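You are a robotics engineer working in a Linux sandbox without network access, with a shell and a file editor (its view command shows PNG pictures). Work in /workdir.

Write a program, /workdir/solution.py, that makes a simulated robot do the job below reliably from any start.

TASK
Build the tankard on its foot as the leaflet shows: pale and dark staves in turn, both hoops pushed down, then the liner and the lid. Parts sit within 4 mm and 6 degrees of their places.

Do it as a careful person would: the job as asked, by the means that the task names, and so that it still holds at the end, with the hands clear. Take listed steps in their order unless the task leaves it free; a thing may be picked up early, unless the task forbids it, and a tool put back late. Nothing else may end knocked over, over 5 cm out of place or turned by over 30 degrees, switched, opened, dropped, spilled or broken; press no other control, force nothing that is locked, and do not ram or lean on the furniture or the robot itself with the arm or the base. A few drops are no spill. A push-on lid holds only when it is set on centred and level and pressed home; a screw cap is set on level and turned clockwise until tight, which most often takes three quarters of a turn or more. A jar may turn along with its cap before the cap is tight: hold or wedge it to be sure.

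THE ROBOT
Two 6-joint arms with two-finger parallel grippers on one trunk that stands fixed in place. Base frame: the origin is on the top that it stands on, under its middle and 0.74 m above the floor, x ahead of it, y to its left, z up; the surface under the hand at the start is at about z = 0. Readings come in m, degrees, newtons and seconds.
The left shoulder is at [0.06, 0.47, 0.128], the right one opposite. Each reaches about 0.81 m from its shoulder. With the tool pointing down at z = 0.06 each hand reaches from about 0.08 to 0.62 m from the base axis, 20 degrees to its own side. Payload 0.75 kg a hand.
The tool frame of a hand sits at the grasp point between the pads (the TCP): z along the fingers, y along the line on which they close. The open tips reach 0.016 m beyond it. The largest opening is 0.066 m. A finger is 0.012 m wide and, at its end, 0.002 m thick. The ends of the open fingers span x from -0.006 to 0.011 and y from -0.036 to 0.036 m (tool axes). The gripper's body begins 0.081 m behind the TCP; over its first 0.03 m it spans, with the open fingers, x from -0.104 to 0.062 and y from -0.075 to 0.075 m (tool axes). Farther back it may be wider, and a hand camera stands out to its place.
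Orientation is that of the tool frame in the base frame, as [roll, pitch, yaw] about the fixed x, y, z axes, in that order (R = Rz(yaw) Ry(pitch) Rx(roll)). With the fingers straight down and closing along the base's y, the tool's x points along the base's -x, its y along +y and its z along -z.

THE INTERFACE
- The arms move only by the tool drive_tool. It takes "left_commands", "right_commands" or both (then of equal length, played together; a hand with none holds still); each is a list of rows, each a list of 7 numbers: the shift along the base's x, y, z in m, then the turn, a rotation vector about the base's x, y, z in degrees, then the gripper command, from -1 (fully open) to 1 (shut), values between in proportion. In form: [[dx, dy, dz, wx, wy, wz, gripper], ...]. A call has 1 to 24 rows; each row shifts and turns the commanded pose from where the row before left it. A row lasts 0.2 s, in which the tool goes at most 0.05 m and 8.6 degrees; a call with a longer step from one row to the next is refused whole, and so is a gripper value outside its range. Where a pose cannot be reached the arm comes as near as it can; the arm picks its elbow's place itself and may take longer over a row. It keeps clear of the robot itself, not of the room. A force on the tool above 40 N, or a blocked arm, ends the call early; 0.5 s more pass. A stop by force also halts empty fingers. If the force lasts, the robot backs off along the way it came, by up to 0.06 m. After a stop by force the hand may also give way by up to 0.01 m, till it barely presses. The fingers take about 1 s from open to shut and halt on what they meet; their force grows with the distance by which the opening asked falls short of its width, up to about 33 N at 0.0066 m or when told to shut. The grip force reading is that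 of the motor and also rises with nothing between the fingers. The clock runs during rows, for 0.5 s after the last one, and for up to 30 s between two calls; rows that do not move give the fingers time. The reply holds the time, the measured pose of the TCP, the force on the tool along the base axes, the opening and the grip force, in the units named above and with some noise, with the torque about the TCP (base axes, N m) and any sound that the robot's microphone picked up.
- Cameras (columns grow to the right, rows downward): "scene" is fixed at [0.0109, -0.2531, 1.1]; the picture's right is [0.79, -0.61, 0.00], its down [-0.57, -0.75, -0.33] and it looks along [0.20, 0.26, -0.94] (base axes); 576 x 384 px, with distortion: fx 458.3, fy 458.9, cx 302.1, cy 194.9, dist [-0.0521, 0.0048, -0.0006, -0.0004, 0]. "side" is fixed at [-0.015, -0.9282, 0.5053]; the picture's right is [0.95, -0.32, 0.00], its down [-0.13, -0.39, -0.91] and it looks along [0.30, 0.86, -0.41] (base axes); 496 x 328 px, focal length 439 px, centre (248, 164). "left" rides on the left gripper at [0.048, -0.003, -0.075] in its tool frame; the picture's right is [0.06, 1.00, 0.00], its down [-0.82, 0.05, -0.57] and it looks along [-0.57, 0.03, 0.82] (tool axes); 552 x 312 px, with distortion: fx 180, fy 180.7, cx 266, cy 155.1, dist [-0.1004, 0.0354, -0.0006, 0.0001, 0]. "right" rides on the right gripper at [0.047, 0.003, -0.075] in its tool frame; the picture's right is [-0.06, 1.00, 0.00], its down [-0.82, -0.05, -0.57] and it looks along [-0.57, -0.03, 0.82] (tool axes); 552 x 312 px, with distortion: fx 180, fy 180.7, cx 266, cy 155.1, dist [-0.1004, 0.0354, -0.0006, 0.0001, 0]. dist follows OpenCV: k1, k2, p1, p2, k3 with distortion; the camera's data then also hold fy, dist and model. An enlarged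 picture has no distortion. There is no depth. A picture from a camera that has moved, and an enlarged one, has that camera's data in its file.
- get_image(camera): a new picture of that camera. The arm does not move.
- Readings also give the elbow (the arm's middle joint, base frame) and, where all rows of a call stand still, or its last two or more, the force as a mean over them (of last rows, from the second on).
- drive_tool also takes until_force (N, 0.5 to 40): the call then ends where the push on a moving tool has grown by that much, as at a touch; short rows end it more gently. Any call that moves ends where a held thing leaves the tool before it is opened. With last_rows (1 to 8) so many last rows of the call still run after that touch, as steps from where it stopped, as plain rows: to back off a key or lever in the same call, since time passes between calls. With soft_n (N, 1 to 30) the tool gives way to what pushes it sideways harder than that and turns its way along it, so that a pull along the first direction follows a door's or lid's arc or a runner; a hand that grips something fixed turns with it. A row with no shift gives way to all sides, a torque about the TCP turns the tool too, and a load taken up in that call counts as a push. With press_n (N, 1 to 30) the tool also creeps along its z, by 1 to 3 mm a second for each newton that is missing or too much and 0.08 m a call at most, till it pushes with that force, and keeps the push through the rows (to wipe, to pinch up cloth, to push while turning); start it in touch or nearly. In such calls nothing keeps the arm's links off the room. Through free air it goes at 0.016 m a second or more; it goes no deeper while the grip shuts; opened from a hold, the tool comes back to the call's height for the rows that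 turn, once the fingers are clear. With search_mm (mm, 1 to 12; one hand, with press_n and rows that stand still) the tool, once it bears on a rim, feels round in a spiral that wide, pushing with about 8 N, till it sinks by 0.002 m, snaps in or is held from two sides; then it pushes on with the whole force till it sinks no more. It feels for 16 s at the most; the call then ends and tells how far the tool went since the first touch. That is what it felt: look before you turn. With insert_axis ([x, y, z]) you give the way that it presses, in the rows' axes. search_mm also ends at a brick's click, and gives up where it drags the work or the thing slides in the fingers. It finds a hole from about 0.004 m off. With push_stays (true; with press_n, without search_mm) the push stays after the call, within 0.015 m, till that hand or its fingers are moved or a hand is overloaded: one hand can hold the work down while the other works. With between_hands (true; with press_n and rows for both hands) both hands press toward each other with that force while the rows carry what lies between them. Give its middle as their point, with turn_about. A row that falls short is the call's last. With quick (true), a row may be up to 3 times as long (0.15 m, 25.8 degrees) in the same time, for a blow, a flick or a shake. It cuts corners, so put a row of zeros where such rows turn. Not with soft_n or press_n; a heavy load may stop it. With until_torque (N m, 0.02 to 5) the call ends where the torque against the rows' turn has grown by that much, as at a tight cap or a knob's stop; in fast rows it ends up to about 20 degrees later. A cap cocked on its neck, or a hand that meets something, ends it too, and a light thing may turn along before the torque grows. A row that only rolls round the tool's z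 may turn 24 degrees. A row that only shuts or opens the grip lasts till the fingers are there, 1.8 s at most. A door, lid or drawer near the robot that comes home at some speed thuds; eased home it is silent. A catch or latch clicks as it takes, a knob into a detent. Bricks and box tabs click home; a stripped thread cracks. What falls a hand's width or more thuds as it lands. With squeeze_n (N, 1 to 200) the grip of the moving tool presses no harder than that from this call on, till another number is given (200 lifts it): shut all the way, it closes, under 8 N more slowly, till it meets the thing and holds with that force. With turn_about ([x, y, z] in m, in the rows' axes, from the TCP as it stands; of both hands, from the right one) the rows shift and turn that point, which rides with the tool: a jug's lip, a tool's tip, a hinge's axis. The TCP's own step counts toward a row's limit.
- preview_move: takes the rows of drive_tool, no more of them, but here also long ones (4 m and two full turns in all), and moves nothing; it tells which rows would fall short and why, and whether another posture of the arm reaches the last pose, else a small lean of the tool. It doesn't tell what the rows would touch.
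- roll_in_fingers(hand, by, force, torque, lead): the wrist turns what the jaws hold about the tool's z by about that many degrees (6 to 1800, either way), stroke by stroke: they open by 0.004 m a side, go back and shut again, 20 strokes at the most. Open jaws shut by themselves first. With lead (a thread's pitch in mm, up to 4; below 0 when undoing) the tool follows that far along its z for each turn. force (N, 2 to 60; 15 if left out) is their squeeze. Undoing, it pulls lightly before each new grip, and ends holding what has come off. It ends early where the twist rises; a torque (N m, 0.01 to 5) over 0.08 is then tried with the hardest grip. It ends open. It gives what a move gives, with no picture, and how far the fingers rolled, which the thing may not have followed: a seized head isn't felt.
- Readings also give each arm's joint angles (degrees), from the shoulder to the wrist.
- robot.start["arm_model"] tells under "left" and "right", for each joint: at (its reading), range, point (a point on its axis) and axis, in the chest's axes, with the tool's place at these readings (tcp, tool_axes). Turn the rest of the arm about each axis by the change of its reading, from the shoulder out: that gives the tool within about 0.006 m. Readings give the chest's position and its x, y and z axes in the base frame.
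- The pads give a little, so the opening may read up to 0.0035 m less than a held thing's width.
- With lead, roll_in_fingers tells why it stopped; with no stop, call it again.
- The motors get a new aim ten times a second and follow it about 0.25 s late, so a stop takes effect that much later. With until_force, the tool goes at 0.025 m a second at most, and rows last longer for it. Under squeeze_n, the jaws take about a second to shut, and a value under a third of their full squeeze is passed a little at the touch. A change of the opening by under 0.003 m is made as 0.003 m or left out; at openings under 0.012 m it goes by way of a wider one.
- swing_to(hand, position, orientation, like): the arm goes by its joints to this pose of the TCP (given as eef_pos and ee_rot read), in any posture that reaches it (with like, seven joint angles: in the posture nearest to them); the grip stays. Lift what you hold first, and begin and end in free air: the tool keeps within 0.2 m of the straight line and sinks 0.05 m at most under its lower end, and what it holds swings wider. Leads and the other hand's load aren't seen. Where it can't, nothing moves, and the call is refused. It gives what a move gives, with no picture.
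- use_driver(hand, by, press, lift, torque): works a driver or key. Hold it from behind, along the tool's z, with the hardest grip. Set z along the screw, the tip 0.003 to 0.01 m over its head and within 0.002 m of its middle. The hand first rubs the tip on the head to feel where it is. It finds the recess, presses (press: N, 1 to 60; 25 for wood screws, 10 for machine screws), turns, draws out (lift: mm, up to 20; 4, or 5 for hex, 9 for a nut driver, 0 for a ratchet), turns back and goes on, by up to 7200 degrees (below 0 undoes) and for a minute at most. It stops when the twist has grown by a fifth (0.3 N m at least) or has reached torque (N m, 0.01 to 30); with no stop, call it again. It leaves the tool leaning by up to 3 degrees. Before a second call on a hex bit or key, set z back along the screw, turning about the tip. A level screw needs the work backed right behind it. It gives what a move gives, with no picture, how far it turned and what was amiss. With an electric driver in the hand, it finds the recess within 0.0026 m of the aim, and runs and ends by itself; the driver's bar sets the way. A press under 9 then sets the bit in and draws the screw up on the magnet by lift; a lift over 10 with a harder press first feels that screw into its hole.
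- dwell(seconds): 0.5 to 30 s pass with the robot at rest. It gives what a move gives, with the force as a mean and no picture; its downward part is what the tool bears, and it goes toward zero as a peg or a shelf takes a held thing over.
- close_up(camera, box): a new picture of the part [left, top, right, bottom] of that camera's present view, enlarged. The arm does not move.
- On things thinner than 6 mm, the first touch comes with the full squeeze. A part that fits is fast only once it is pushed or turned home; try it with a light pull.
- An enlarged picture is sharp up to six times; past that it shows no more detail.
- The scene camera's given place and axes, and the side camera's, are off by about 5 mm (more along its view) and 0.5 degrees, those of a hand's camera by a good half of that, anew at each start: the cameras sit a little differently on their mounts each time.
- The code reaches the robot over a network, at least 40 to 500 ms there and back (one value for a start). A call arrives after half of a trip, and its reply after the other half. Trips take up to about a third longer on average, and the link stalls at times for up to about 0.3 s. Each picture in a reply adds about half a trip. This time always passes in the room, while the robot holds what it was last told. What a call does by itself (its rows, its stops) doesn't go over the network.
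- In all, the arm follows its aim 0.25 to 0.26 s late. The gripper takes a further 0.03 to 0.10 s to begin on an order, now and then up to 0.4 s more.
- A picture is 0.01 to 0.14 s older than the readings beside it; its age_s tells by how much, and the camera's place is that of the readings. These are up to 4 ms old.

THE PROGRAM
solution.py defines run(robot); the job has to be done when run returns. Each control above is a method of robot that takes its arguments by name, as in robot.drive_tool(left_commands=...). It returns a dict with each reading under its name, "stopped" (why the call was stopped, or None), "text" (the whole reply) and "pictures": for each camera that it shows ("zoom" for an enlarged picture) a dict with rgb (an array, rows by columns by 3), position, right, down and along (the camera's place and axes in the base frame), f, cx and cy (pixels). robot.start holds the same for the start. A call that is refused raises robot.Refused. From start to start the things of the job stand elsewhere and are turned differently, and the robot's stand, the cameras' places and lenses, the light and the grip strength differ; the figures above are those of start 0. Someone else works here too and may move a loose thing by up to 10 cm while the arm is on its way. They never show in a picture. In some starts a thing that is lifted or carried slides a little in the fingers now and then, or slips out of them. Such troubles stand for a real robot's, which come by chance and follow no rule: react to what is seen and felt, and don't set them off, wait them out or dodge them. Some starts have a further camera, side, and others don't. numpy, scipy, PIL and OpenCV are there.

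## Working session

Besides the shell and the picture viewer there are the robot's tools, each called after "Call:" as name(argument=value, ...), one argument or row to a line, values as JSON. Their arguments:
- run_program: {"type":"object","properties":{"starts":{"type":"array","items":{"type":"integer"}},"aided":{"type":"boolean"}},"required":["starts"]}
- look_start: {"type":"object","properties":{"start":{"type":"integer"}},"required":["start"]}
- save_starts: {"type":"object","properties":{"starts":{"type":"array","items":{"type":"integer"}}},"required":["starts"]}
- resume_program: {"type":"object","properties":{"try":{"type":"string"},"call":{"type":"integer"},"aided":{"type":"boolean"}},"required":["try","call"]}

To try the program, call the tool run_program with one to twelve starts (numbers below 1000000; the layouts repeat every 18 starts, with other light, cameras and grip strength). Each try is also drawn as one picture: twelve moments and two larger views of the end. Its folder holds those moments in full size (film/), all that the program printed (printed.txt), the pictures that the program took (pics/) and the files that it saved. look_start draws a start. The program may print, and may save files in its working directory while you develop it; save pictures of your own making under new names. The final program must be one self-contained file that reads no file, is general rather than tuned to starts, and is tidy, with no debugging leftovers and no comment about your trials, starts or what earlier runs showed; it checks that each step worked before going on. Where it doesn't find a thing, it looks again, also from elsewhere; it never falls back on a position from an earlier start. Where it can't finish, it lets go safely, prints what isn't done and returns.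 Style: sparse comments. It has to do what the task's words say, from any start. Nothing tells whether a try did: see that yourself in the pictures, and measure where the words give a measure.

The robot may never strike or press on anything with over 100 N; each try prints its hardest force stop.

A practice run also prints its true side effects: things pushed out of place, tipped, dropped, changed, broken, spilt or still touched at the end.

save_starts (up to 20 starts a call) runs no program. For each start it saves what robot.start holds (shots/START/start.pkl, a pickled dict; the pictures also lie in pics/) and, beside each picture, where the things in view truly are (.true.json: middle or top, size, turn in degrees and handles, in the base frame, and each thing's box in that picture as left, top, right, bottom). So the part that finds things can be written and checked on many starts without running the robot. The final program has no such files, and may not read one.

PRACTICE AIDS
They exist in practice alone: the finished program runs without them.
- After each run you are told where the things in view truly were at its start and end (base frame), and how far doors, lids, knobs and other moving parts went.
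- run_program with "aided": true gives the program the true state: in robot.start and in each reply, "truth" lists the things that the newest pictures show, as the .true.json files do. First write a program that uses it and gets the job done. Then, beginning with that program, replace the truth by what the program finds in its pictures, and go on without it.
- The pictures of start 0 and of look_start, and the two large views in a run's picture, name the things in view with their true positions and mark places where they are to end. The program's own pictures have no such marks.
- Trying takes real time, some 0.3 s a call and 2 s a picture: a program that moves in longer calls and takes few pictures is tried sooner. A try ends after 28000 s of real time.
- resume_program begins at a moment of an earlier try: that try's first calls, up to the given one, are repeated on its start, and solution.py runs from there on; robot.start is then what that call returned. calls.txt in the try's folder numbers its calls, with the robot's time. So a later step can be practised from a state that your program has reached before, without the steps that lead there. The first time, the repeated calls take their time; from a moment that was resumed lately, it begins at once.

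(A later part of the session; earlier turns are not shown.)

```bash
cd /workdir && cat src/a_math.py src/c_task.py src/d_arm.py
```

```text
"""Builds the stave tankard on its foot with two arms.

All planning is done in the frame of the jig (origin on the bench under the
middle of the foot). The hand cameras measure where each hand truly is by
fitting the jig's edges, and a filter turns that into a calibration of the arm.
"""
import itertools
from types import SimpleNamespace

import cv2
import numpy as np
from scipy.ndimage import gaussian_filter1d
from scipy.spatial import ConvexHull
from scipy.spatial.transform import Rotation

rad = np.radians
deg = np.degrees
norm = np.linalg.norm
UP = np.array([0.0, 0.0, 1.0])
DOWN = np.diag([-1.0, 1.0, -1.0])


class Trouble(Exception):
    """A step did not work."""


class Lost(Trouble):
    """A thing is not where it was thought to be."""


# ---------------------------------------------------------------- geometry

def turn(v):
    return cv2.Rodrigues(np.asarray(v, float))[0]


def turn_of(R):
    v = 0.5 * np.array([R[2, 1] - R[1, 2], R[0, 2] - R[2, 0], R[1, 0] - R[0, 1]])
    s, c = norm(v), 0.5 * (np.trace(R) - 1)
    if c < -0.9:
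        return Rotation.from_matrix(R).as_rotvec()
    return v * (np.arctan2(s, c) / s if s > 1e-9 else 1.0)


def rx(a):
    c, s = np.cos(a), np.sin(a)
    return np.array([[1, 0, 0], [0, c, -s], [0, s, c]])


def ry(a):
    c, s = np.cos(a), np.sin(a)
    return np.array([[c, 0, s], [0, 1, 0], [-s, 0, c]])


def rz(a):
    c, s = np.cos(a), np.sin(a)
    return np.array([[c, -s, 0], [s, c, 0], [0, 0, 1]])


def pose(p=(0, 0, 0), R=np.eye(3)):
    T = np.eye(4)
    T[:3, :3], T[:3, 3] = R, p
    return T


def inv(T):
    return pose(-T[:3, :3].T @ T[:3, 3], T[:3, :3].T)


def apply(T, P):
    return np.asarray(P, float) @ T[:3, :3].T + T[:3, 3]


def twist(x):
    return pose(x[:3], turn(x[3:]))


def twist_of(T):
    return np.r_[T[:3, 3], turn_of(T[:3, :3])]


def moved(T, d):
    return pose(T[:3, 3] + d, T[:3, :3])


def raised(T, dz):
    return moved(T, UP * dz)


def unit(v):
    v = np.asarray(v, float)
    return v / (norm(v, axis=-1, keepdims=True) + 1e-12)


def wrap(a):
    return (a + np.pi) % (2 * np.pi) - np.pi


def polar(r, a, z=0.0):
    return np.array([r * np.cos(a), r * np.sin(a), z])


def lean(T):
    return np.arccos(np.clip(T[2, 2], -1, 1))


def heading(T):
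    return np.arctan2(T[1, 0], T[0, 0])


# ------------------------------------------------- how the parts are handled

def pinch(middle, depth, azimuth, tilt):
    """The tool with its shut tips some depth past a point. Its camera is on the side of azimuth, and it leans that way."""
    R = rz(rad(azimuth + 180)) @ DOWN @ ry(-rad(tilt))
    return pose(middle + depth * R[:, 2] - R @ TIPS, R)


def wall_grasps(radius, top, bite, most, places=(0,)):
    return [(tilt, pinch(polar(radius, rad(a), top), bite / np.cos(rad(tilt)), a + azimuth, tilt))
            for a in places for azimuth in (90, -90) for tilt in range(0, most + 1, 5)]


def headings(step, T=np.eye(4)):
    return [pose(R=rz(rad(a))) @ T for a in range(0, 360, step)]


STAVE_TOP = GROOVE_FLOOR + STAVE_LENGTH
LINER_TOP = BOSS_TOP + 0.127
HANDLE_BAR = np.array([[56, 0, 9], [66, 0, 9], [76, 0, 6], [82, 0, -4], [82, 0, -18], [82, 0, -32], [74, 0, -46], [62, 0, -48]]) / 1000
ROUND, AS_IS = headings(15), [np.eye(4)]

# For each part: how it looks and may lie, its grasps with their costs, the turns that leave it the same,
# the opening before a grasp and the width in it, its place, at which height and how far it has to enter,
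# how far it is pressed past its place, and the radius and height at which it can be pushed.
PARTS = {
    "plain hoop": SimpleNamespace(
        shape=PLAIN, side=1, patches=[ring_patch(0.0478)], rests=[AS_IS],
        grasps=wall_grasps(0.0478, 0.016, 0.0095, 30), same=ROUND, opening=0.028, width=0.003,
        home=pose(UP * (GROOVE_FLOOR + 0.036)), mouth=STAVE_TOP, depth=0.0015, rim=(0.0468, 0.016)),
    "handle hoop": SimpleNamespace(
        shape=HANDLED, side=-1,
        patches=[ring_patch(0.0458), patch(WALNUT, HANDLE_BAR, np.vstack([HANDLE_BAR + [0, y, 0] for y in (-0.03, 0.03)]))],
        rests=[headings(10, T) for T in (pose(UP * 0.0222, ry(rad(-28))), pose(UP * 0.016, rx(np.pi)), pose(UP * 0.061))],
        grasps=[(abs(tilt - 15), pinch([0.08, 0, 0.003], 0.009, 0, tilt)) for tilt in range(5, 56, 5)],
        same=AS_IS, opening=0.04, width=0.0155,
        home=pose(UP * (GROOVE_FLOOR + 0.096), rz(rad(-90))), mouth=STAVE_TOP, depth=0.004, press=0.0, rim=(0.0455, 0.016)),
    "liner": SimpleNamespace(
        shape=LINER, side=1, patches=[disc_patch(STEEL, 0.033, 0.127)], rests=[AS_IS],
        grasps=wall_grasps(0.032, 0.127, 0.0125, 45), same=ROUND, opening=0.026, width=0.003,
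        home=pose(UP * BOSS_TOP), mouth=STAVE_TOP, depth=0.005, press=0.004, rim=(0.029, 0.127)),
    "lid": SimpleNamespace(
        shape=LID, side=-1, patches=[disc_patch(WALNUT, 0.039, 0.012)], rests=[AS_IS],
        grasps=[(tilt, pinch([0, 0, 0.034], 0.009, 0, tilt)) for tilt in range(0, 36, 5)], same=ROUND, opening=0.05, width=0.023,
        home=pose(UP * (LINER_TOP - 0.008)), mouth=LINER_TOP, depth=0.003, press=0.009, rim=(0.028, 0.014)),
}


# ---------------------------------------------------------------- the arms

JOINTS = [0, 1, 3, 4, 5, 6]
ROW_SHIFT, ROW_TURN = 0.04, rad(8)
SHOULDER = np.eye(6)[1]
RUN_UP = rad([0.35, 0.5, 0.9, 0.8, 0.9, 0.6])


class Arm:
    """One arm: its kinematics, its calibration against the jig and its moves."""

    def __init__(self, robot, side):
        self.robot, self.side, self.sign = robot, side, 1 if side == "left" else -1
        # The shape in the fingers, its pose in the tool's frame as this hand's camera and as both cameras
        # see it, where it was taken from and the opening at which it was gripped.
        self.load, self.sits, self.held, self.source, self.gripped = None, None, None, None, 0.0
        model = robot.start["arm_model"][side]
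        point = np.array(model["point"]) + robot.start["chest position"]
        self.shoulder = point[1]
        self.upper, self.fore = norm(point[3] - point[1]), norm(point[5] - point[3])
        self.hand = norm(np.array(model["tcp"]) + robot.start["chest position"] - point[5])
        self.crook = np.arccos((point[3] - point[1])[2] / self.upper) * np.sign(model["at"][1] + 11) - rad(model["at"][1])
        sense = np.sign(model["axis"][0][2])
        self.sense = np.array([sense, 1, 1, sense, 1, sense])
        self.limits = np.sort(rad(np.array(model["range"])[JOINTS]) * self.sense[:, None], 1)
        self.read(robot.start)
        self.lens = View(robot.start["pictures"][side])
        self.mount = inv(self.told) @ self.lens.told
        self.way = np.zeros(6)
        # How far the command must lead each joint for it to move up, or down.
        self.lead = rad([[0.16, -0.2, -0.03, 0.17, 0.22, 0.18], [-0.16, -2.2, -0.94, -0.15, -0.28, -0.18]])
        self.command, self.grip = self.forward(self.q - rad([0, 0.87, 0.38, 0, 0, 0])), -1.0
        # Calibration: joint offsets, sag, the camera's seat and the base's place.
        self.jig = np.eye(4)
        self.state = np.zeros(21)
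        self.cov = np.diag(np.r_[rad([2, 2, 2.5, 3, 3, 3]), rad([0.3, 0.5, 1.0]), [0.003] * 3, rad([0.4] * 3),
                                 [0.015, 0.015, 0.003], rad([0.4, 0.4, 1.5])] ** 2)
        self.fixed_at = None

    # -- kinematics

    def frames(self, q):
        base = rz(q[0])
        elbow = self.shoulder + base @ ry(q[1] + self.crook)[:, 2] * self.upper
        R = base @ ry(q[1] + q[2])
        wrist = elbow + R[:, 2] * self.fore
        R = R @ rz(q[3]) @ ry(q[4]) @ rz(q[5])
        return elbow, wrist, pose(wrist + R[:, 2] * self.hand, R)

    def forward(self, q):
        return self.frames(q)[2]

    def stretch(self, T):
        return norm(T[:3, 3] - T[:3, 2] * self.hand - self.shoulder)

    def inverse(self, T):
        w = T[:3, 3] - T[:3, 2] * self.hand - self.shoulder
        d, a, b = norm(w), self.upper, self.fore
        bend = np.arccos(np.clip((d * d - a * a - b * b) / (2 * a * b), -1, 1))
        upper = np.arctan2(np.hypot(w[0], w[1]), w[2]) - np.arctan2(b * np.sin(bend), a + b * np.cos(bend))
        base = np.arctan2(w[1], w[0])
        R = (rz(base) @ ry(upper + bend)).T @ T[:3, :3]
        return np.array([base, upper - self.crook, bend + self.crook, np.arctan2(R[1, 2], R[0, 2]),
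                         np.arccos(np.clip(R[2, 2], -1, 1)), np.arctan2(R[2, 1], -R[2, 0])])

    def offsets(self, q, state):
        fore = q[1] + q[2]
        wrist = np.sin(fore) * np.cos(q[4]) + np.cos(fore) * np.sin(q[4]) * np.cos(q[3])
        return state[:6] + [0, state[6] * (np.sin(q[1] + self.crook) + 0.6 * np.sin(fore)),
                            state[7] * np.sin(fore), 0, state[8] * wrist, 0]

    def tool_at(self, q, state=None):
        state = self.state if state is None else state
        return twist(state[15:]) @ inv(self.jig) @ self.forward(q + self.offsets(q, state))

    def seat(self, state=None):
        return self.mount @ twist((self.state if state is None else state)[9:15])

    def tool(self):
        return self.tool_at(self.q)

    def camera(self):
        return self.tool() @ self.seat()

    def joints_for(self, T):
        """The readings at which the tool truly is at T, and how much room is left to the limits."""
        own = self.jig @ inv(twist(self.state[15:])) @ T
        q = self.inverse(own)
        q = q - self.offsets(q - self.state[:6], self.state)
        span = self.upper + self.fore
        spare = min(span - 0.002 - self.stretch(own), span - 0.002 - self.stretch(self.forward(q)),
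                    0.15 * (np.minimum(q - self.limits[:, 0], self.limits[:, 1] - q).min() - rad(2)),
                    0.15 * (q[4] - rad(12)), 0.15 * (q[2] - self.crook - rad(6)))
        return q, spare

    # -- calibration

    def linearised(self, measure):
        T = measure(self.state)
        return T, np.stack([twist_of(inv(T) @ measure(self.state + d)) / 1e-5 for d in np.eye(21) * 1e-5], 1)

    def learn(self, H, fit, floor):
        noise = np.linalg.inv(fit.info + np.eye(6)) + np.diag(floor ** 2)
        plain = np.linalg.solve(fit.info + np.eye(6), np.linalg.inv(fit.cov) @ fit.x)
        gain = self.cov @ H.T @ np.linalg.inv(H @ self.cov @ H.T + noise)
        self.state = self.state + gain @ plain
        self.cov = self.cov - gain @ H @ self.cov

    def seat_camera(self):
        """Finds how the camera sits on the open hand from the fingertips in its picture."""
        view = self.look()
        T, H = self.linearised(lambda s: inv(self.seat(s)))
        spread = spread_of(0.003, 0.3)
        starts = [T @ pose(d) for d in itertools.product((-0.003, 0, 0.003), repeat=3)]
        fit = max((Fit([view], finger_edges, T, spread, (4, 3, 2), s) for s in starts), key=lambda f: f.count)
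        if fit.share > 0.6:
            self.learn(H, fit, np.r_[[0.0002] * 3, [rad(0.1)] * 3])
        return fit.share > 0.6

    def locate(self, views, marks):
        """Corrects the calibration by the fixed edges, marks(eye), in pictures taken from the present pose."""
        if self.fixed_at is not None:
            drift = rad(0.03) + min(0.002 * np.abs(self.q - self.fixed_at).max(), rad(0.1))
            self.cov[:6, :6] += np.eye(6) * drift ** 2
        for _ in range(1 if self.fixed_at is not None else 2):
            T, H = self.linearised(lambda s: inv(self.tool_at(self.q, s) @ self.seat(s)))
            spread = H @ self.cov @ H.T
            fit = Fit(views, marks, T, spread, (5, 3, 2, 1.5))
            if fit.share < 0.55 or self.fixed_at is None:
                wide = spread + spread_of(0.004, 0.7)
                poses = T @ twists(np.random.default_rng(0).multivariate_normal(np.zeros(6), wide, 1500))
                fits = [Fit(views, marks, T, wide, (12, 8, 5, 3, 2), poses[i])
                        for i in np.argsort(-jig_scores(views[0], poses))[:5]]
                best = max(fits, key=lambda f: f.count)
                fit = best if best.count > 1.15 * fit.count else fit
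            if fit.count < 45 or fit.share < 0.35:
                return None
            before = self.cov
            self.learn(H, fit, np.r_[[0.0001] * 3, [rad(0.05)] * 3])
            if self.fixed_at is None:
                self.cov, self.fixed_at = before, self.q
        self.fixed_at = self.q
        return fit

    # -- pictures

    def look(self):
        return View(self.robot.get_image(camera=self.side)["pictures"][self.side])

    def zoom(self, X, margin=6):
        """An enlarged picture round these points of the camera's frame."""
        uv = self.lens.pixels(X)
        half = ((np.ptp(uv, axis=0) / 2 + margin) / self.lens.size).max().clip(0.09, 0.49) * self.lens.size
        middle = ((uv.min(0) + uv.max(0)) / 2).clip(half, self.lens.size - half)
        box = [int(v) for v in np.r_[middle - half, middle + half]]
        return View(self.robot.close_up(camera=self.side, box=box)["pictures"]["zoom"])

    def clear(self, X):
        """Which points of the camera's frame lie ahead of the fingers or between them."""
        x, y, z = np.moveaxis(X @ self.seat()[:3, :3].T, -1, 0)
        return (x > -0.52 * z) | (np.abs(y) < 5 * self.width * z)

    def solids(self, but=None):
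        fingers = [solid(self.tool(), finger_corners(self.width, s)) for s in (1, -1)]
        return fingers + ([self.load.solid(self.tool() @ self.held)] if self.load not in (None, but) else [])

    def points(self):
        """Points on the hand and its load, in the tool's frame."""
        return np.vstack([hand_points(self.width)] + ([apply(self.held, self.load.points)] if self.load else []))

    # -- moves

    def read(self, reply):
        key = self.side + "_"
        self.told = pose(reply[key + "eef_pos"], Rotation.from_euler("xyz", reply[key + "ee_rot"], degrees=True).as_matrix())
        q = rad(np.array(reply[key + "joint angles"])[JOINTS]) * self.sense
        F = self.forward(q)
        J = np.stack([twist_of(inv(F) @ self.forward(q + d)) / 1e-5 for d in np.eye(6) * 1e-5], 1)
        w = np.array([25.0, 25.0, 25.0, 1, 1, 1])[:, None]
        miss = twist_of(inv(F) @ self.told)[:, None]
        self.q = q + np.linalg.solve((J * w).T @ (J * w) + np.eye(6), (J * w).T @ (miss * w))[:, 0]
        self.width = reply[key + "grip_width"]
        self.force = np.array(reply[key + "contact_force"])
        self.stopped = reply["stopped"]

    def aim(self):
        return self.inverse(self.command)

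    def rows_to(self, T):
        shift, spin = T[:3, 3] - self.command[:3, 3], turn_of(T[:3, :3] @ self.command[:3, :3].T)
        n = max(1, int(np.ceil(max(norm(shift) / 0.048, norm(spin) / rad(8.4)))))
        self.command = T
        return [[*map(float, shift / n), *map(float, deg(spin) / n), self.grip]] * n

    def send(self, rows, **options):
        for i in range(0, len(rows), 24):
            self.read(self.robot.drive_tool(**{self.side + "_commands": rows[i:i + 24]}, **options))
            if self.stopped:
                self.command, self.way = self.told, np.zeros(6)
            if self.load and (self.width < 0.4 * self.gripped or "left the tool" in (self.stopped or "")):
                self.load = None
                raise Lost("it slipped out of the fingers")
            if self.stopped:
                return False
        return True

    def still(self, n=1):
        return [[0.0] * 6 + [self.grip]] * n

    def set_grip(self, width, wait=1, **options):
        self.grip = float(np.clip(1 - 2 * width / OPEN, -1, 1))
        return self.send(self.still(wait), **options)

    def usual_lead(self, q, way):
        sag = SHOULDER * rad(0.2 if way[1] > 0 else 1.3) * (np.sin(q[1] + self.crook) - 0.52)
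        return np.where(way > 0, self.lead[0], self.lead[1]) - sag

    def rows_along(self, path, gently):
        """Rows through joint readings, each joint's command leading it across its dead band.

        Going gently, the shoulder is given a row of its own to turn about, so that the tool does not dip.
        """
        rows, at, lead = [], self.q.copy(), self.aim() - self.q
        for q in path:
            go = np.abs(q - at) > rad([0.035, 0.05, 0.05, 0.08, 0.08, 0.15])
            way = np.where(go, np.sign(q - at), self.way)
            usual = self.usual_lead(q, way)
            lead = np.where(way != self.way, usual, np.where(go, np.clip(lead, usual - rad(0.5), usual + rad(0.5)), lead))
            if gently and (way != self.way)[1]:
                rows += self.rows_to(self.forward(at + lead))
            self.way, at = way, np.where(go, q, at)
            rows += self.rows_to(self.forward(at + lead))
        return rows

    def follow(self, path, gently=False, rest=1, free=True):
        """Moves through joint readings. A move in free air also teaches how far the joints trail."""
        driven = np.ptp([self.q, *path], axis=0) > rad(0.2)
        if not self.send(self.rows_along(path, gently) + self.still(rest)):
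            return False
        surprise = (self.aim() - self.q - self.usual_lead(self.q, self.way)).clip(-rad(0.7), rad(0.7))
        self.lead[(self.way <= 0) * 1, range(6)] += 0.08 * surprise * driven * free
        return True

    def sunk_to(self, q, point, z):
        """The readings at which the shoulder alone has brought this point of the tool to height z."""
        here, there = (apply(self.tool_at(q + d * SHOULDER), point)[2] for d in (0, 0.01))
        return q + SHOULDER * 0.01 * (z - here) / (there - here)

    def settle(self, T, point, above, back, tolerance, tries=7):
        """Stops above T so that the shoulder alone will bring this point of the tool down within tolerance.

        The joints stick in very small moves, so they come in with a run-up from back, as often as it takes.
        Tells by how much the point will miss.
        """
        target = apply(T, point)
        goal = self.sunk_to(self.joints_for(T)[0], point, target[2] + above)
        points, hover = np.array([point, point, (0, 0, 0)]), self.tool_at(goal)
        run_up = self.joints_for(moved(hover, back))[0] - goal
        choices = [np.where(np.abs(run_up) < RUN_UP, RUN_UP * s, run_up) for s in itertools.product((1, -1), repeat=6)]
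        run_up = min(choices, key=lambda d: norm(apply(self.tool_at(goal + d), points) - apply(hover, points) - back))
        bias, count, active = np.zeros(6), np.ones(6), np.ones(6, bool)
        for _ in range(tries):
            if not self.follow([np.where(active, goal + bias + s * run_up, self.q) for s in (1, 1, 0.5, 0)], gently=True):
                return np.inf
            miss = apply(self.tool_at(self.sunk_to(self.q, point, target[2])), point) - target
            ahead, aside = np.abs(miss @ rz(self.q[0])[:, :2]) > tolerance
            note('settle', miss @ rz(self.q[0]) * 1e3, (apply(self.tool(), point) - target)[2] * 1e3, deg(self.q - goal), active * 1)
            if not (ahead or aside):
                break
            ahead |= (apply(self.tool(), point) - target)[2] < above - 0.005
            count += active
            bias = bias + active * (goal - self.q).clip(-rad(1), rad(1)) / np.minimum(count, 3)
            active = np.array([aside, ahead, ahead, aside, ahead, aside])
        return norm(miss)

    def sink(self, point, z):
        q = self.sunk_to(self.q, point, z)
        return self.follow(np.linspace(self.q, q, 2 + int(abs(q - self.q)[1] / rad(0.4)))[1:], gently=True, rest=2, free=False)

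    def line(self, A, B, step=ROW_SHIFT):
        """Poses from A to B on a straight line, turning the way that the wrist allows."""
        qa, qb = self.joints_for(A)[0], self.joints_for(B)[0]
        R = B[:3, :3] @ A[:3, :3].T
        yaw = np.arctan2(R[1, 0] - R[0, 1], R[0, 0] + R[1, 1])
        wanted = (qb - qa)[0] - (qb - qa)[5]
        yaw = wanted + wrap(yaw - wanted)
        swing = turn_of(rz(-yaw) @ R)
        shift = B[:3, 3] - A[:3, 3]
        n = max(1, int(np.ceil(max(norm(shift) / step, np.hypot(yaw, norm(swing)) / ROW_TURN))))
        return [pose(A[:3, 3] + s * shift, rz(s * yaw) @ turn(s * swing) @ A[:3, :3]) for s in np.arange(1, n + 1) / n]

    def through(self, poses, step=ROW_SHIFT):
        out = [self.tool()]
        for T in poses:
            out += self.line(out[-1], T, step)
        return out[1:]

    def go(self, *poses, step=ROW_SHIFT, **options):
        path = [self.joints_for(T) for T in self.through(poses, step)]
        if min(spare for _, spare in path) < -0.004:
            raise Trouble(f"the {self.side} arm cannot reach")
        return self.follow([q for q, _ in path], **options)

    def tools_at(self, Q):
        """The tool's poses for many joint readings at once."""
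        Q = Q + self.offsets(self.q, self.state)
        base = Rotation.from_euler("z", Q[:, :1])
        upper = base * Rotation.from_euler("y", Q[:, 1:2] + self.crook)
        fore = base * Rotation.from_euler("y", Q[:, 1:2] + Q[:, 2:3])
        M = np.tile(np.eye(4), (len(Q), 1, 1))
        M[:, :3, :3] = (fore * Rotation.from_euler("ZYZ", Q[:, 3:])).as_matrix()
        M[:, :3, 3] = self.shoulder + upper.apply(UP * self.upper) + fore.apply(UP * self.fore) + M[:, :3, 2] * self.hand
        return twist(self.state[15:]) @ inv(self.jig) @ M

    def route(self, goal, points, ground):
        """Joint readings from here to goal that keep these points of the tool above the ground."""
        s = np.linspace(0, 1, 31)[:, None]
        bumps = np.maximum(0, 1 - 3 * np.abs(s - [1 / 3, 2 / 3]))
        rng = np.random.default_rng(0)
        width = rad([6, 10, 14, 8, 14, 10])

        def paths(X):
            Q = self.q + s * (goal - self.q) + bumps @ X
            low = np.minimum(self.limits[:, 0] + rad(3), np.minimum(self.q, goal))
            high = np.maximum(self.limits[:, 1] - rad(3), np.maximum(self.q, goal))
            low[[2, 4]] = np.minimum([self.crook + rad(15), rad(15)], np.minimum(self.q, goal)[[2, 4]])
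            return Q.clip(low, high)

        def judge(X):
            Q = paths(X)
            M = self.tools_at(Q.reshape(-1, 6))
            depth = ground.depth(points @ M[:, :3, :3].transpose(0, 2, 1) + M[:, None, :3, 3]).max(1).reshape(len(X), -1)
            length = norm(np.diff(Q, axis=1), axis=2).sum(1)
            allowed = np.maximum(0, np.maximum(depth[:, :1] * (1 - 5 * s.T), depth[:, -1:] * (5 * s.T - 4)))
            over = np.maximum(0, depth - allowed)
            return length + 60 * over.sum(1) + 200 * over.max(1), over.max(1)

        best = np.zeros((1, 2, 6))
        for k in range(24):
            cost, over = judge(best)
            if over[0] < 0.001 and (k == 0 or k % 8 == 0):
                return paths(best[:1])[0]
            X = best[rng.integers(len(best), size=200)] + rng.normal(size=(200, 2, 6)) * width * 0.7 ** (k % 8)
            X = np.concatenate([best, X])
            best = X[np.argsort(judge(X)[0])[:8]]
        if judge(best)[1][0] > 0.005:
            raise Trouble(f"there is no free way for the {self.side} arm")
        return paths(best[:1])[0]

    def travel(self, T, ground):
        """Goes to T round what stands about."""
        goal, spare = self.joints_for(T)
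        if spare < -0.004:
            raise Trouble(f"the {self.side} arm cannot reach")
        Q = self.route(goal, self.points(), ground)
        M = self.tools_at(Q)
        if np.abs(Q - np.linspace(Q[0], Q[-1], len(Q))).max() > rad(20): note('DETOUR', self.side, deg(np.abs(Q - np.linspace(Q[0], Q[-1], len(Q))).max(0)), M[[0, -1], :3, 3].ravel() * 1e3)
        steps = np.maximum(np.abs(np.diff(Q, axis=0)).max(1) / rad(7), norm(np.diff(M[:, :3, 3], axis=0), axis=1) / ROW_SHIFT)
        time = np.r_[0, np.cumsum(steps + 1e-6)] / (0.7 if self.load else 1)
        ticks = np.linspace(0, time[-1], int(time[-1]) + 2)
        ticks = np.r_[ticks[1:-1], (ticks[-2] + 3 * ticks[-1]) / 4, ticks[-1]]
        if not self.follow(np.stack([np.interp(ticks, time, q) for q in Q.T], 1), rest=2):
            raise Trouble(f"the {self.side} arm was stopped on its way")
```

```bash
cd /workdir && cat src/e_bench.py src/f_job.py src/g_staves.py
```

```text
# --------------------------------------------------------------- the bench

class Ground:
    """Heights of what stands about, grown by a margin. Each block is (points round its outline, top)."""
    CELL, LOW, SIZE = 0.002, np.array([-0.6, -0.7]), (560, 700)

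    def __init__(self, blocks, margin):
        self.heights = np.zeros(self.SIZE, np.float32)
        for outline, top in sorted(blocks, key=lambda block: block[1]):
            cells = np.round((np.asarray(outline)[:, :2] - self.LOW) / self.CELL).astype(np.int32)
            cv2.fillConvexPoly(self.heights, cv2.convexHull(cells[:, ::-1].copy()), float(top))
        # Beside a block the ground falls away steeply, so depth also tells how near its side a point is.
        self.near = [self.heights]
        for k in range(round(margin / self.CELL)):
            shape = cv2.MORPH_CROSS if k % 2 == 0 else cv2.MORPH_RECT
            self.near.append(cv2.dilate(self.near[-1], cv2.getStructuringElement(shape, (3, 3))))
        self.near, self.margin = np.stack(self.near, -1), margin

    def cells(self, P):
        return tuple(np.moveaxis(np.round((P[..., :2] - self.LOW) / self.CELL).clip(0, np.array(self.SIZE) - 1).astype(int), -1, 0))

    def depth(self, P):
        """How far each point is inside the margin; more than the margin means a touch."""
        i, j = self.cells(P)
        z = P[..., 2]
        out = np.zeros(z.shape, np.float32)
        close = self.near[i, j, -1] + self.margin > z
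        under = self.near[i[close], j[close]] - z[close][:, None]
        aside = self.CELL * np.arange(self.near.shape[-1])
        out[close] = self.margin - np.maximum(aside, -under).min(1) + 0.3 * np.maximum(under[:, 0], 0)
        return out


def rectangle(x0, x1, y0, y1):
    return np.array([[x0, y0], [x1, y0], [x1, y1], [x0, y1]])


def disc(middle, r):
    return np.asarray(middle)[:2] + circle(r, 0, 16)[:, :2]


def posts(r, top):
    return np.vstack([circle(r, z, 16)[:, :3] for z in (0, top)])


class Bench:
    """What is known of the things on the bench."""

    def __init__(self, jig):
        self.jig = jig
        self.racked = {(side, k): rack_place(side, k) for side in (1, -1) for k in range(6)}
        self.standing, self.loose, self.fitted = {}, {}, {}

    def things(self, but=()):
        staves = [(STAVE, T) for T in (*self.racked.values(), *self.standing.values())]
        parts = [(PARTS[name].shape, T) for name, T in (*self.loose.items(), *self.fitted.items())]
        return [(shape, T) for shape, T in staves + parts if all(T is not other for other in but)]

    def solids(self, but=()):
        return [solid(pose(STAND), posts(STAND_RADIUS - 0.006, STAND_TOP))] + [shape.solid(T) for shape, T in self.things(but)]

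    def ring(self, low):
        """The standing staves from some height up, as one shape."""
        def edges(eye):
            rows = np.vstack([placed(T, stave_edges(apply(inv(T), eye))) for T in self.standing.values()])
            rows = rows[rows[:, 2] > low]
            return rows[::len(rows) // 700 + 1]
        return SimpleNamespace(edges=edges, points=np.vstack([circle(0.046, z, 12)[:, :3] for z in (low, STAVE_TOP)]))

    def marks(self, solids):
        """The fixed edges that a camera can see past these further solids."""
        solids = solids + self.solids()
        staves = self.racked or (self.standing if len(self.standing) == 12 else {})

        def model(eye):
            edges = [placed(T, stave_edges(apply(inv(T), eye))[::3]) for T in staves.values()]
            return unhidden(np.vstack([jig_edges(eye)] + [e[e[:, 2] > BOSS_TOP] for e in edges]), eye, solids)
        return model

    def ground(self, margin, but=(), more=()):
        base = inv(self.jig)
        blocks = [(disc([0, 0], FOOT_RADIUS), BOSS_TOP), (rectangle(-0.07, 0.07, -0.07, 0.07), PLATE_TOP),
                  (disc(STAND, STAND_RADIUS), STAND_TOP), (disc(base[:3, 3], 0.065), 1.2)]
        for side in (1, -1):
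            mount = apply(base, [0.06, 0.47 * side, 0])
            blocks += [(rectangle(-0.14, 0.15, side * RACK_Y - 0.018, side * RACK_Y + 0.018), RACK_TOP),
                       (disc(mount, 0.11), 0.04), (disc(mount, 0.065), 0.2), (rectangle(-0.6, 0.5, side * 0.56, side * 0.7), 0.12)]
        # The leaflet leans back behind the jig; the next kit lies to the left.
        blocks += [(rectangle(0.155 + d, 0.5, -0.215, 0.215), 1.65 * (d + 0.02)) for d in np.arange(0, 0.17, 0.02)]
        blocks += [(rectangle(-0.13, 0.14, 0.39, 0.7), 0.05), (rectangle(0.14, 0.5, 0.47, 0.7), 0.3), (rectangle(0.37, 0.5, -0.7, 0.7), 0.5)]
        things = [apply(T, shape.points) for shape, T in self.things(but)]
        return Ground(blocks + [(points, points[:, 2].max()) for points in (*things, *more)], margin)


# ----------------------------------------------------------------- the job

STAVE_FOOT = np.array([0.0065, 0.0, 0.0])
# The far half first. The row grows at both ends.
ORDER = (30, 60, 90, 0, 330, 300, 270, 240, 210, 180, 120, 150)
# Poses of the left hand, mirrored for the right: x, y, z, yaw and tilt.
CALIBRATION_VIEWS = ((-0.06, 0.13, 0.21, 0, 0), (-0.03, 0.1, 0.2, -60, 0), (-0.1, 0.1, 0.19, -10, 20),
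                     (-0.02, 0.06, 0.17, -130, 5), (-0.04, 0.02, 0.16, -50, 25))
SEARCH_VIEWS = ((-0.03, 0.35, 0.31, -90, 0), (-0.03, 0.26, 0.31, -90, 5), (-0.2, 0.18, 0.31, -90, 0), (0.07, 0.33, 0.3, -60, 5),
                (-0.18, 0.32, 0.31, -110, 0), (-0.05, 0.2, 0.3, -90, 22), (-0.22, 0.25, 0.31, -20, 0),
                (-0.1, 0.25, 0.31, -20, 0), (0.0, 0.28, 0.3, -10, 10), (0.0, 0.42, 0.31, -80, 0))
PUSH_OPENING = 0.05


class Job:
    def __init__(self, robot):
        self.robot = robot
        self.arms = {1: Arm(robot, "left"), -1: Arm(robot, "right")}
        jig, score = find_jig(View(robot.start["pictures"]["scene"]))
        self.bench = Bench(jig)
        for arm in self.arms.values():
            arm.jig = jig

    # -- getting about

    def other(self, arm):
        return self.arms[-arm.sign]

    def ground(self, arm, margin=0.012):
        other = self.other(arm)
        return self.bench.ground(margin, more=[apply(other.tool(), other.points())])

    def park(self, arm):
        T = pose([-0.1, 0.33 * arm.sign, 0.22], DOWN)
        if norm((arm.tool() - T)[:3, 3]) > 0.04:
            arm.travel(T, self.ground(arm))

    def travel(self, arm, T, margin=0.012):
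        self.park(self.other(arm))
        arm.travel(T, self.ground(arm, margin))

    def tour(self, arm, views):
        """Stops at each of these views that the arm can reach."""
        for x, y, z, yaw, tilt in views:
            T = pose([x, y * arm.sign, z], rz(rad(yaw * arm.sign)) @ DOWN @ ry(-rad(tilt)))
            if arm.joints_for(T)[1] > 0:
                self.travel(arm, T, 0.02)
                yield

    def strain(self, arm, poses, ground, width):
        """A cost for reaching these poses of the tool with room to spare."""
        reached = [arm.joints_for(T) for T in poses]
        spare = min(spare for _, spare in reached)
        if spare < 0.002:
            return np.inf
        depth = max(ground.depth(apply(T, hand_points(width))).max() for T in poses)
        return np.inf if depth > ground.margin else 1000 * max(0.03 - spare, 0) + 4000 * depth + 3 * abs(reached[0][0][5])

    def easiest(self, arm, choices, ground, width, lifts=(0,)):
        """Of some (cost, pose of the tool), the one with the least cost and strain."""
        return min(((cost + self.strain(arm, [raised(T, z) for z in lifts], ground, width), T) for cost, T in choices),
                   key=lambda choice: choice[0])

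    def watch(self, arm):
        """Puts the open hand where its camera has the tankard's mouth in view."""
        views = [(abs(azimuth - 140) + 300 * r + abs(tilt - 35), pinch(polar(r, rad(azimuth * arm.sign), z), 0, azimuth * arm.sign, tilt))
                 for azimuth in (95, 110, 125, 140) for r, z in ((0.12, 0.17), (0.15, 0.18), (0.18, 0.2)) for tilt in (35, 45)]
        cost, T = self.easiest(arm, views, self.ground(arm, 0.02), OPEN)
        if cost == np.inf:
            raise Trouble(f"the {arm.side} hand has no room to look from")
        arm.travel(T, self.ground(arm))
        arm.set_grip(OPEN)
        self.fix(arm)

    def stand_back(self, arm):
        """Takes this hand away from the tankard, then lets both watch it."""
        self.park(self.other(arm))
        self.watch(arm)
        self.watch(self.other(arm))

    # -- measuring

    def hands(self, but=None):
        return [solid for arm in self.arms.values() for solid in arm.solids(but)]

    def fix(self, arm, views=()):
        view = arm.look()
        before = arm.tool()  # dev
        fit = arm.locate([view, *views], self.bench.marks(self.hands()))
        note('fix', arm.side, fit and (fit.count, round(fit.share, 2)), twist_of(inv(before) @ arm.tool()) * [1e3, 1e3, 1e3, 57, 57, 57])
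        if not self.bench.racked: keep('fix', view, T=inv(arm.camera()), E=self.bench.marks(self.hands())(arm.camera()[:3, 3]), cam=arm.camera())  # dev
        return fit

    def calibrate(self):
        for side, arm in self.arms.items():
            arm.seat_camera()
            arm.go(raised(arm.tool(), 0.015), pose([-0.1, 0.33 * side, 0.24], DOWN))
        for arm in self.arms.values():
            for _ in self.tour(arm, CALIBRATION_VIEWS):
                self.fix(arm)

    def see(self, arm, shape, T, spread, but=(), view=None):
        """Fits a thing that is thought to be at T; the fit, in the camera's frame, also has the picture and the pose found."""
        seen = inv(arm.camera()) @ T
        view = view or arm.zoom(apply(seen, shape.points), 6 + 400 * np.sqrt(spread[2, 2]))
        solids = self.hands(shape) + self.bench.solids(but)

        def model(eye):
            return unhidden(shape.edges(eye), eye, solids, T)
        fit = search([view], model, seen, spread)
        fit.view, fit.pose, fit.doubt = view, arm.camera() @ fit.T, spread_of(0.0005, 0.5)
        note('see', arm.side, fit.count, round(fit.share, 2), fit.x * [1e3, 1e3, 1e3, 57, 57, 57])
        keep('see', view, T=fit.T, T0=seen, E=model(inv(fit.T)[:3, 3]), cam=arm.camera(), **context(self, arm, shape, spread, but))
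        return fit

    def see_held(self, arm):
        """Measures how the load sits in the fingers; gives the picture."""
        T, tips = arm.tool() @ arm.sits, inv(arm.sits) @ pose(TIPS - [0, 0, 0.003])
        spread = spread_of([0.002, 0.0012, 0.002], [1, 3, 1.5], tips)
        fit = self.see(arm, arm.load, T, spread)
        if fit.share < 0.62:
            wide = self.see(arm, arm.load, T, spread_of([0.005, 0.002, 0.006], [4, 10, 4], tips))
            fit = wide if wide.share > fit.share + 0.05 else fit
        if fit.share < 0.4:
            raise Trouble("it is not seen in the fingers")
        arm.held = arm.sits = arm.seat() @ fit.T
        return fit.view

    def measure(self, arm, watcher):
        """Measures where the hand is and how its load sits.

        If the other hand watches, it sees the load from the side and tells how far the tankard's mouth has swayed.
        """
        view = self.see_held(arm)
        fixed = self.fix(arm, [view])
        if not watcher:
            return np.zeros(3)
        T, tips, mouth = arm.tool() @ arm.held, inv(arm.held) @ pose(TIPS), self.bench.ring(STAVE_TOP - 0.02)
        spread = spread_of(0.004, 2, tips)
        aside = watcher.zoom(apply(inv(watcher.camera()), np.vstack([apply(T, arm.load.points), mouth.points])), 8)
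        fits = [self.see(arm, arm.load, T, spread, view=view), self.see(watcher, arm.load, T, spread, view=aside)]
        fits[0].doubt += spread_of(0.0007 if fixed else 0.004, 0.2 if fixed else 1, tips)
        step = fuse([fit for fit in fits if fit.share > 0.55], spread)
        arm.held = arm.held @ step
        fit = self.see(watcher, mouth, np.eye(4), spread_of([0.003, 0.003, 0.0005], [0.3, 0.3, 2], pose(UP * STAVE_TOP)), view=aside)
        sway = apply(fit.pose, UP * STAVE_TOP) * [1, 1, 0] * (fit.share > 0.5)
        note('fused', twist_of(step) * [1e3, 1e3, 1e3, 57, 57, 57], 'sway', sway[:2] * 1e3, round(fit.share, 2), deg(fit.x[5]))
        return unit(sway) * max(norm(sway) - 0.001, 0)

    def ring_stands(self, arm):
        return self.see(arm, self.bench.ring(0.03), np.eye(4), spread_of(0.0007, [0.3, 0.3, 1.5])).share > 0.35

    # -- handling

    def grip(self, arm, shape, source, grasp, back, width):
        """Closes in on a thing from back, takes it and lifts it."""
        T = source @ grasp
        arm.go(moved(T, back * 0.009), step=0.015)
        arm.settle(T, TIPS, 0, back * 0.007, 0.001)
        if abs(apply(arm.tool(), TIPS)[2] - apply(T, TIPS)[2]) > 0.002:
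            arm.sink(TIPS, apply(T, TIPS)[2])
        opening = arm.width
        arm.set_grip(0, wait=4)
        note('width', arm.width * 1e3, (apply(arm.tool(), TIPS) - apply(T, TIPS)) * 1e3)
        if not 0.4 * width < arm.width < width + 0.004:
            self.let_go(arm, opening)
            raise Lost("the fingers missed it")
        arm.load, arm.source, arm.gripped = shape, source, arm.width
        arm.held = arm.sits = inv(arm.tool()) @ source
        arm.go(raised(arm.tool(), 0.034), step=0.01, gently=True)

    def enter(self, arm, mouth, point, wait, back, depth, tolerance, watcher=None):
        """Brings the load from its pose wait into an opening at mouth, till its point is some depth down."""
        level, above = apply(mouth, point)[2], 0.01 if watcher else 0.008

        def inside(sway):
            T = arm.tool() @ arm.held
            miss = apply(T, point) - apply(mouth, point) - sway
            note('entry', miss * 1e3, deg(turn_of(T[:3, :3] @ mouth[:3, :3].T)))
            return -miss[2] - (0.04 * lean(T) if watcher else 0) > depth and norm(miss[:2]) < 0.005

        for _ in range(5):
            sway = self.measure(arm, watcher)
            lead, T = apply(arm.held, point), moved(mouth, sway) @ inv(arm.held)
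            arm.go(moved(T, back + UP * (above + 0.002)), step=0.01, gently=True)
            if arm.settle(T, lead, above, back, tolerance) < 0.0025:
                for push in (0.004, 0.006):
                    arm.sink(lead, level - depth - push)
                    if inside(sway):
                        if inside(self.measure(arm, watcher)):
                            return
                        break
            lift = level + 0.014 - apply(arm.tool() @ arm.held, point)[2]
            arm.go(raised(arm.tool(), max(lift, 0.008)), wait @ inv(arm.held), step=0.01, gently=True)
        raise Trouble("it does not go in")

    def let_go(self, arm, opening):
        arm.load = None
        arm.set_grip(opening, wait=3)
        T = arm.tool()
        arm.go(moved(T, unit(UP - T[:3, 2]) * 0.035), step=0.012, gently=True)

    def put_back(self, arm):
        """Sets the load down where it was taken from."""
        T, foot = arm.source @ inv(arm.held), apply(arm.held, STAVE_FOOT)
        self.travel(arm, raised(T, 0.034))
        self.fix(arm)
        arm.settle(raised(T, 0.016), foot, 0.008, UP * 0.004, 0.0007)
        arm.go(T, step=0.004, rest=2)
        self.let_go(arm, arm.gripped + 0.016)

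    # -- the staves

    def stave_grasp(self, arm, source, angle):
        """The cost and the grasp with which this arm takes a stave from source to a slot, or None."""
        slot, choices = slot_place(angle), []
        for side, tilt in itertools.product((1, -1), range(0, 31, 5)):
            crowded = any(T is not source and a == (angle + 30 * side) % 360 for a, T in self.bench.standing.items())
            grasp = pinch([0.0045, 0, STAVE_LENGTH - 0.013], 0.001, 90 * side, tilt)
            spare = min(arm.joints_for(T @ grasp)[1] for T in (source, raised(source, 0.035), slot, raised(slot, 0.03)))
            if spare > 0.003:
                choices.append((tilt + crowded * (tilt + 3) + 1500 * max(0.025 - spare, 0), grasp))
        return min(choices, key=lambda choice: choice[0], default=None)

    def plan_stave(self, angle):
        """Which stave goes to a slot, and its legs as (arm, slot, grasp). Out of reach, it waits in a free slot."""
        side = 1 if angle % 60 == 0 else -1
        arm, other = self.arms[side], self.arms[-side]
        staves = [(12 * key[1], key, source) for key, source in self.bench.racked.items() if key[0] == side]
        plans = [(found[0] - far, key, [(arm, angle, found[1])])
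                 for far, key, source in staves if (found := self.stave_grasp(arm, source, angle))]
        for via in set(ORDER) - set(self.bench.standing) - {angle} if not plans else ():
            second = self.stave_grasp(other, slot_place(via), angle)
            near = sum((via + d) % 360 in self.bench.standing for d in (30, -30))
            plans += [(first[0] + second[0] + 50 * near - far, key, [(arm, via, first[1]), (other, angle, second[1])])
                      for far, key, source in staves if second and (first := self.stave_grasp(arm, source, via))]
        if not plans:
            raise Trouble(f"no stave can be brought to the slot at {angle} degrees")
        return min(plans, key=lambda plan: plan[0])[1:]

    def pick_stave(self, arm, shelf, key, grasp):
        """Takes a stave from a rack or from the foot, which must not come along."""
        source = shelf[key]
        back = unit(UP - (source @ grasp)[:3, 2])
        for _ in range(4):
            arm.set_grip(0.03)
            self.travel(arm, moved(source @ grasp, back * 0.035))
            self.fix(arm)
            try:
                self.grip(arm, STAVE, source, grasp, back, 0.009)
            except Lost:
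                continue
            del shelf[key]
            if shelf is self.bench.racked or self.ring_stands(arm):
                return
            note('JAM')
            arm.go(source @ inv(arm.held), step=0.005, gently=True, rest=2)
            self.let_go(arm, 0.024)
            shelf[key] = source
        raise Trouble("a stave cannot be lifted")

    def place_stave(self, arm, angle):
        """Comes in from outside and from the free side, where the wedge-shaped stave has room."""
        slot = slot_place(angle)
        free = [s for s in (1, -1) if (angle + 30 * s) % 360 not in self.bench.standing]
        aside = slot[:3, 1] * sum(free)
        away = slot[:3, 0] * (2, 1, 0.7)[len(free)] + aside
        mouth = moved(slot, UP * (BOSS_TOP - GROOVE_FLOOR) + aside * 0.0008)
        wait = moved(mouth, UP * 0.024 + away * 0.01)
        if arm.joints_for(wait @ inv(arm.held))[1] < 0:
            wait = raised(wait, -0.006)
        self.travel(arm, wait @ inv(arm.held))
        self.enter(arm, mouth, STAVE_FOOT, wait, (UP + away) * 0.004, 0.004, 0.0006)
        arm.go(moved(slot, -aside * 0.0004 - UP * 0.001) @ inv(arm.held), step=0.004, rest=2)
        note('seat', twist_of(inv(slot) @ arm.tool() @ arm.held) * [1e3, 1e3, 1e3, 57, 57, 57], arm.force)
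        if (arm.tool() @ arm.held)[2, 3] > GROOVE_FLOOR + 0.0015:
            arm.sink(apply(arm.held, STAVE_FOOT), GROOVE_FLOOR - 0.003)
        self.let_go(arm, 0.024)
        self.see(arm, STAVE, slot, spread_of([0.0007, 0.0015, 0.004], 1.5))
        self.bench.standing[angle] = slot

    def build_staves(self):
        for angle in ORDER:
            key, legs = self.plan_stave(angle)
            note('PLAN', angle, key, [(a.side, v, round(deg(np.arccos(-g[2, 2])))) for a, v, g in legs])
            shelf = self.bench.racked
            for arm, slot, grasp in legs:
                self.pick_stave(arm, shelf, key, grasp)
                self.place_stave(arm, slot)
                shelf, key = self.bench.standing, slot
```

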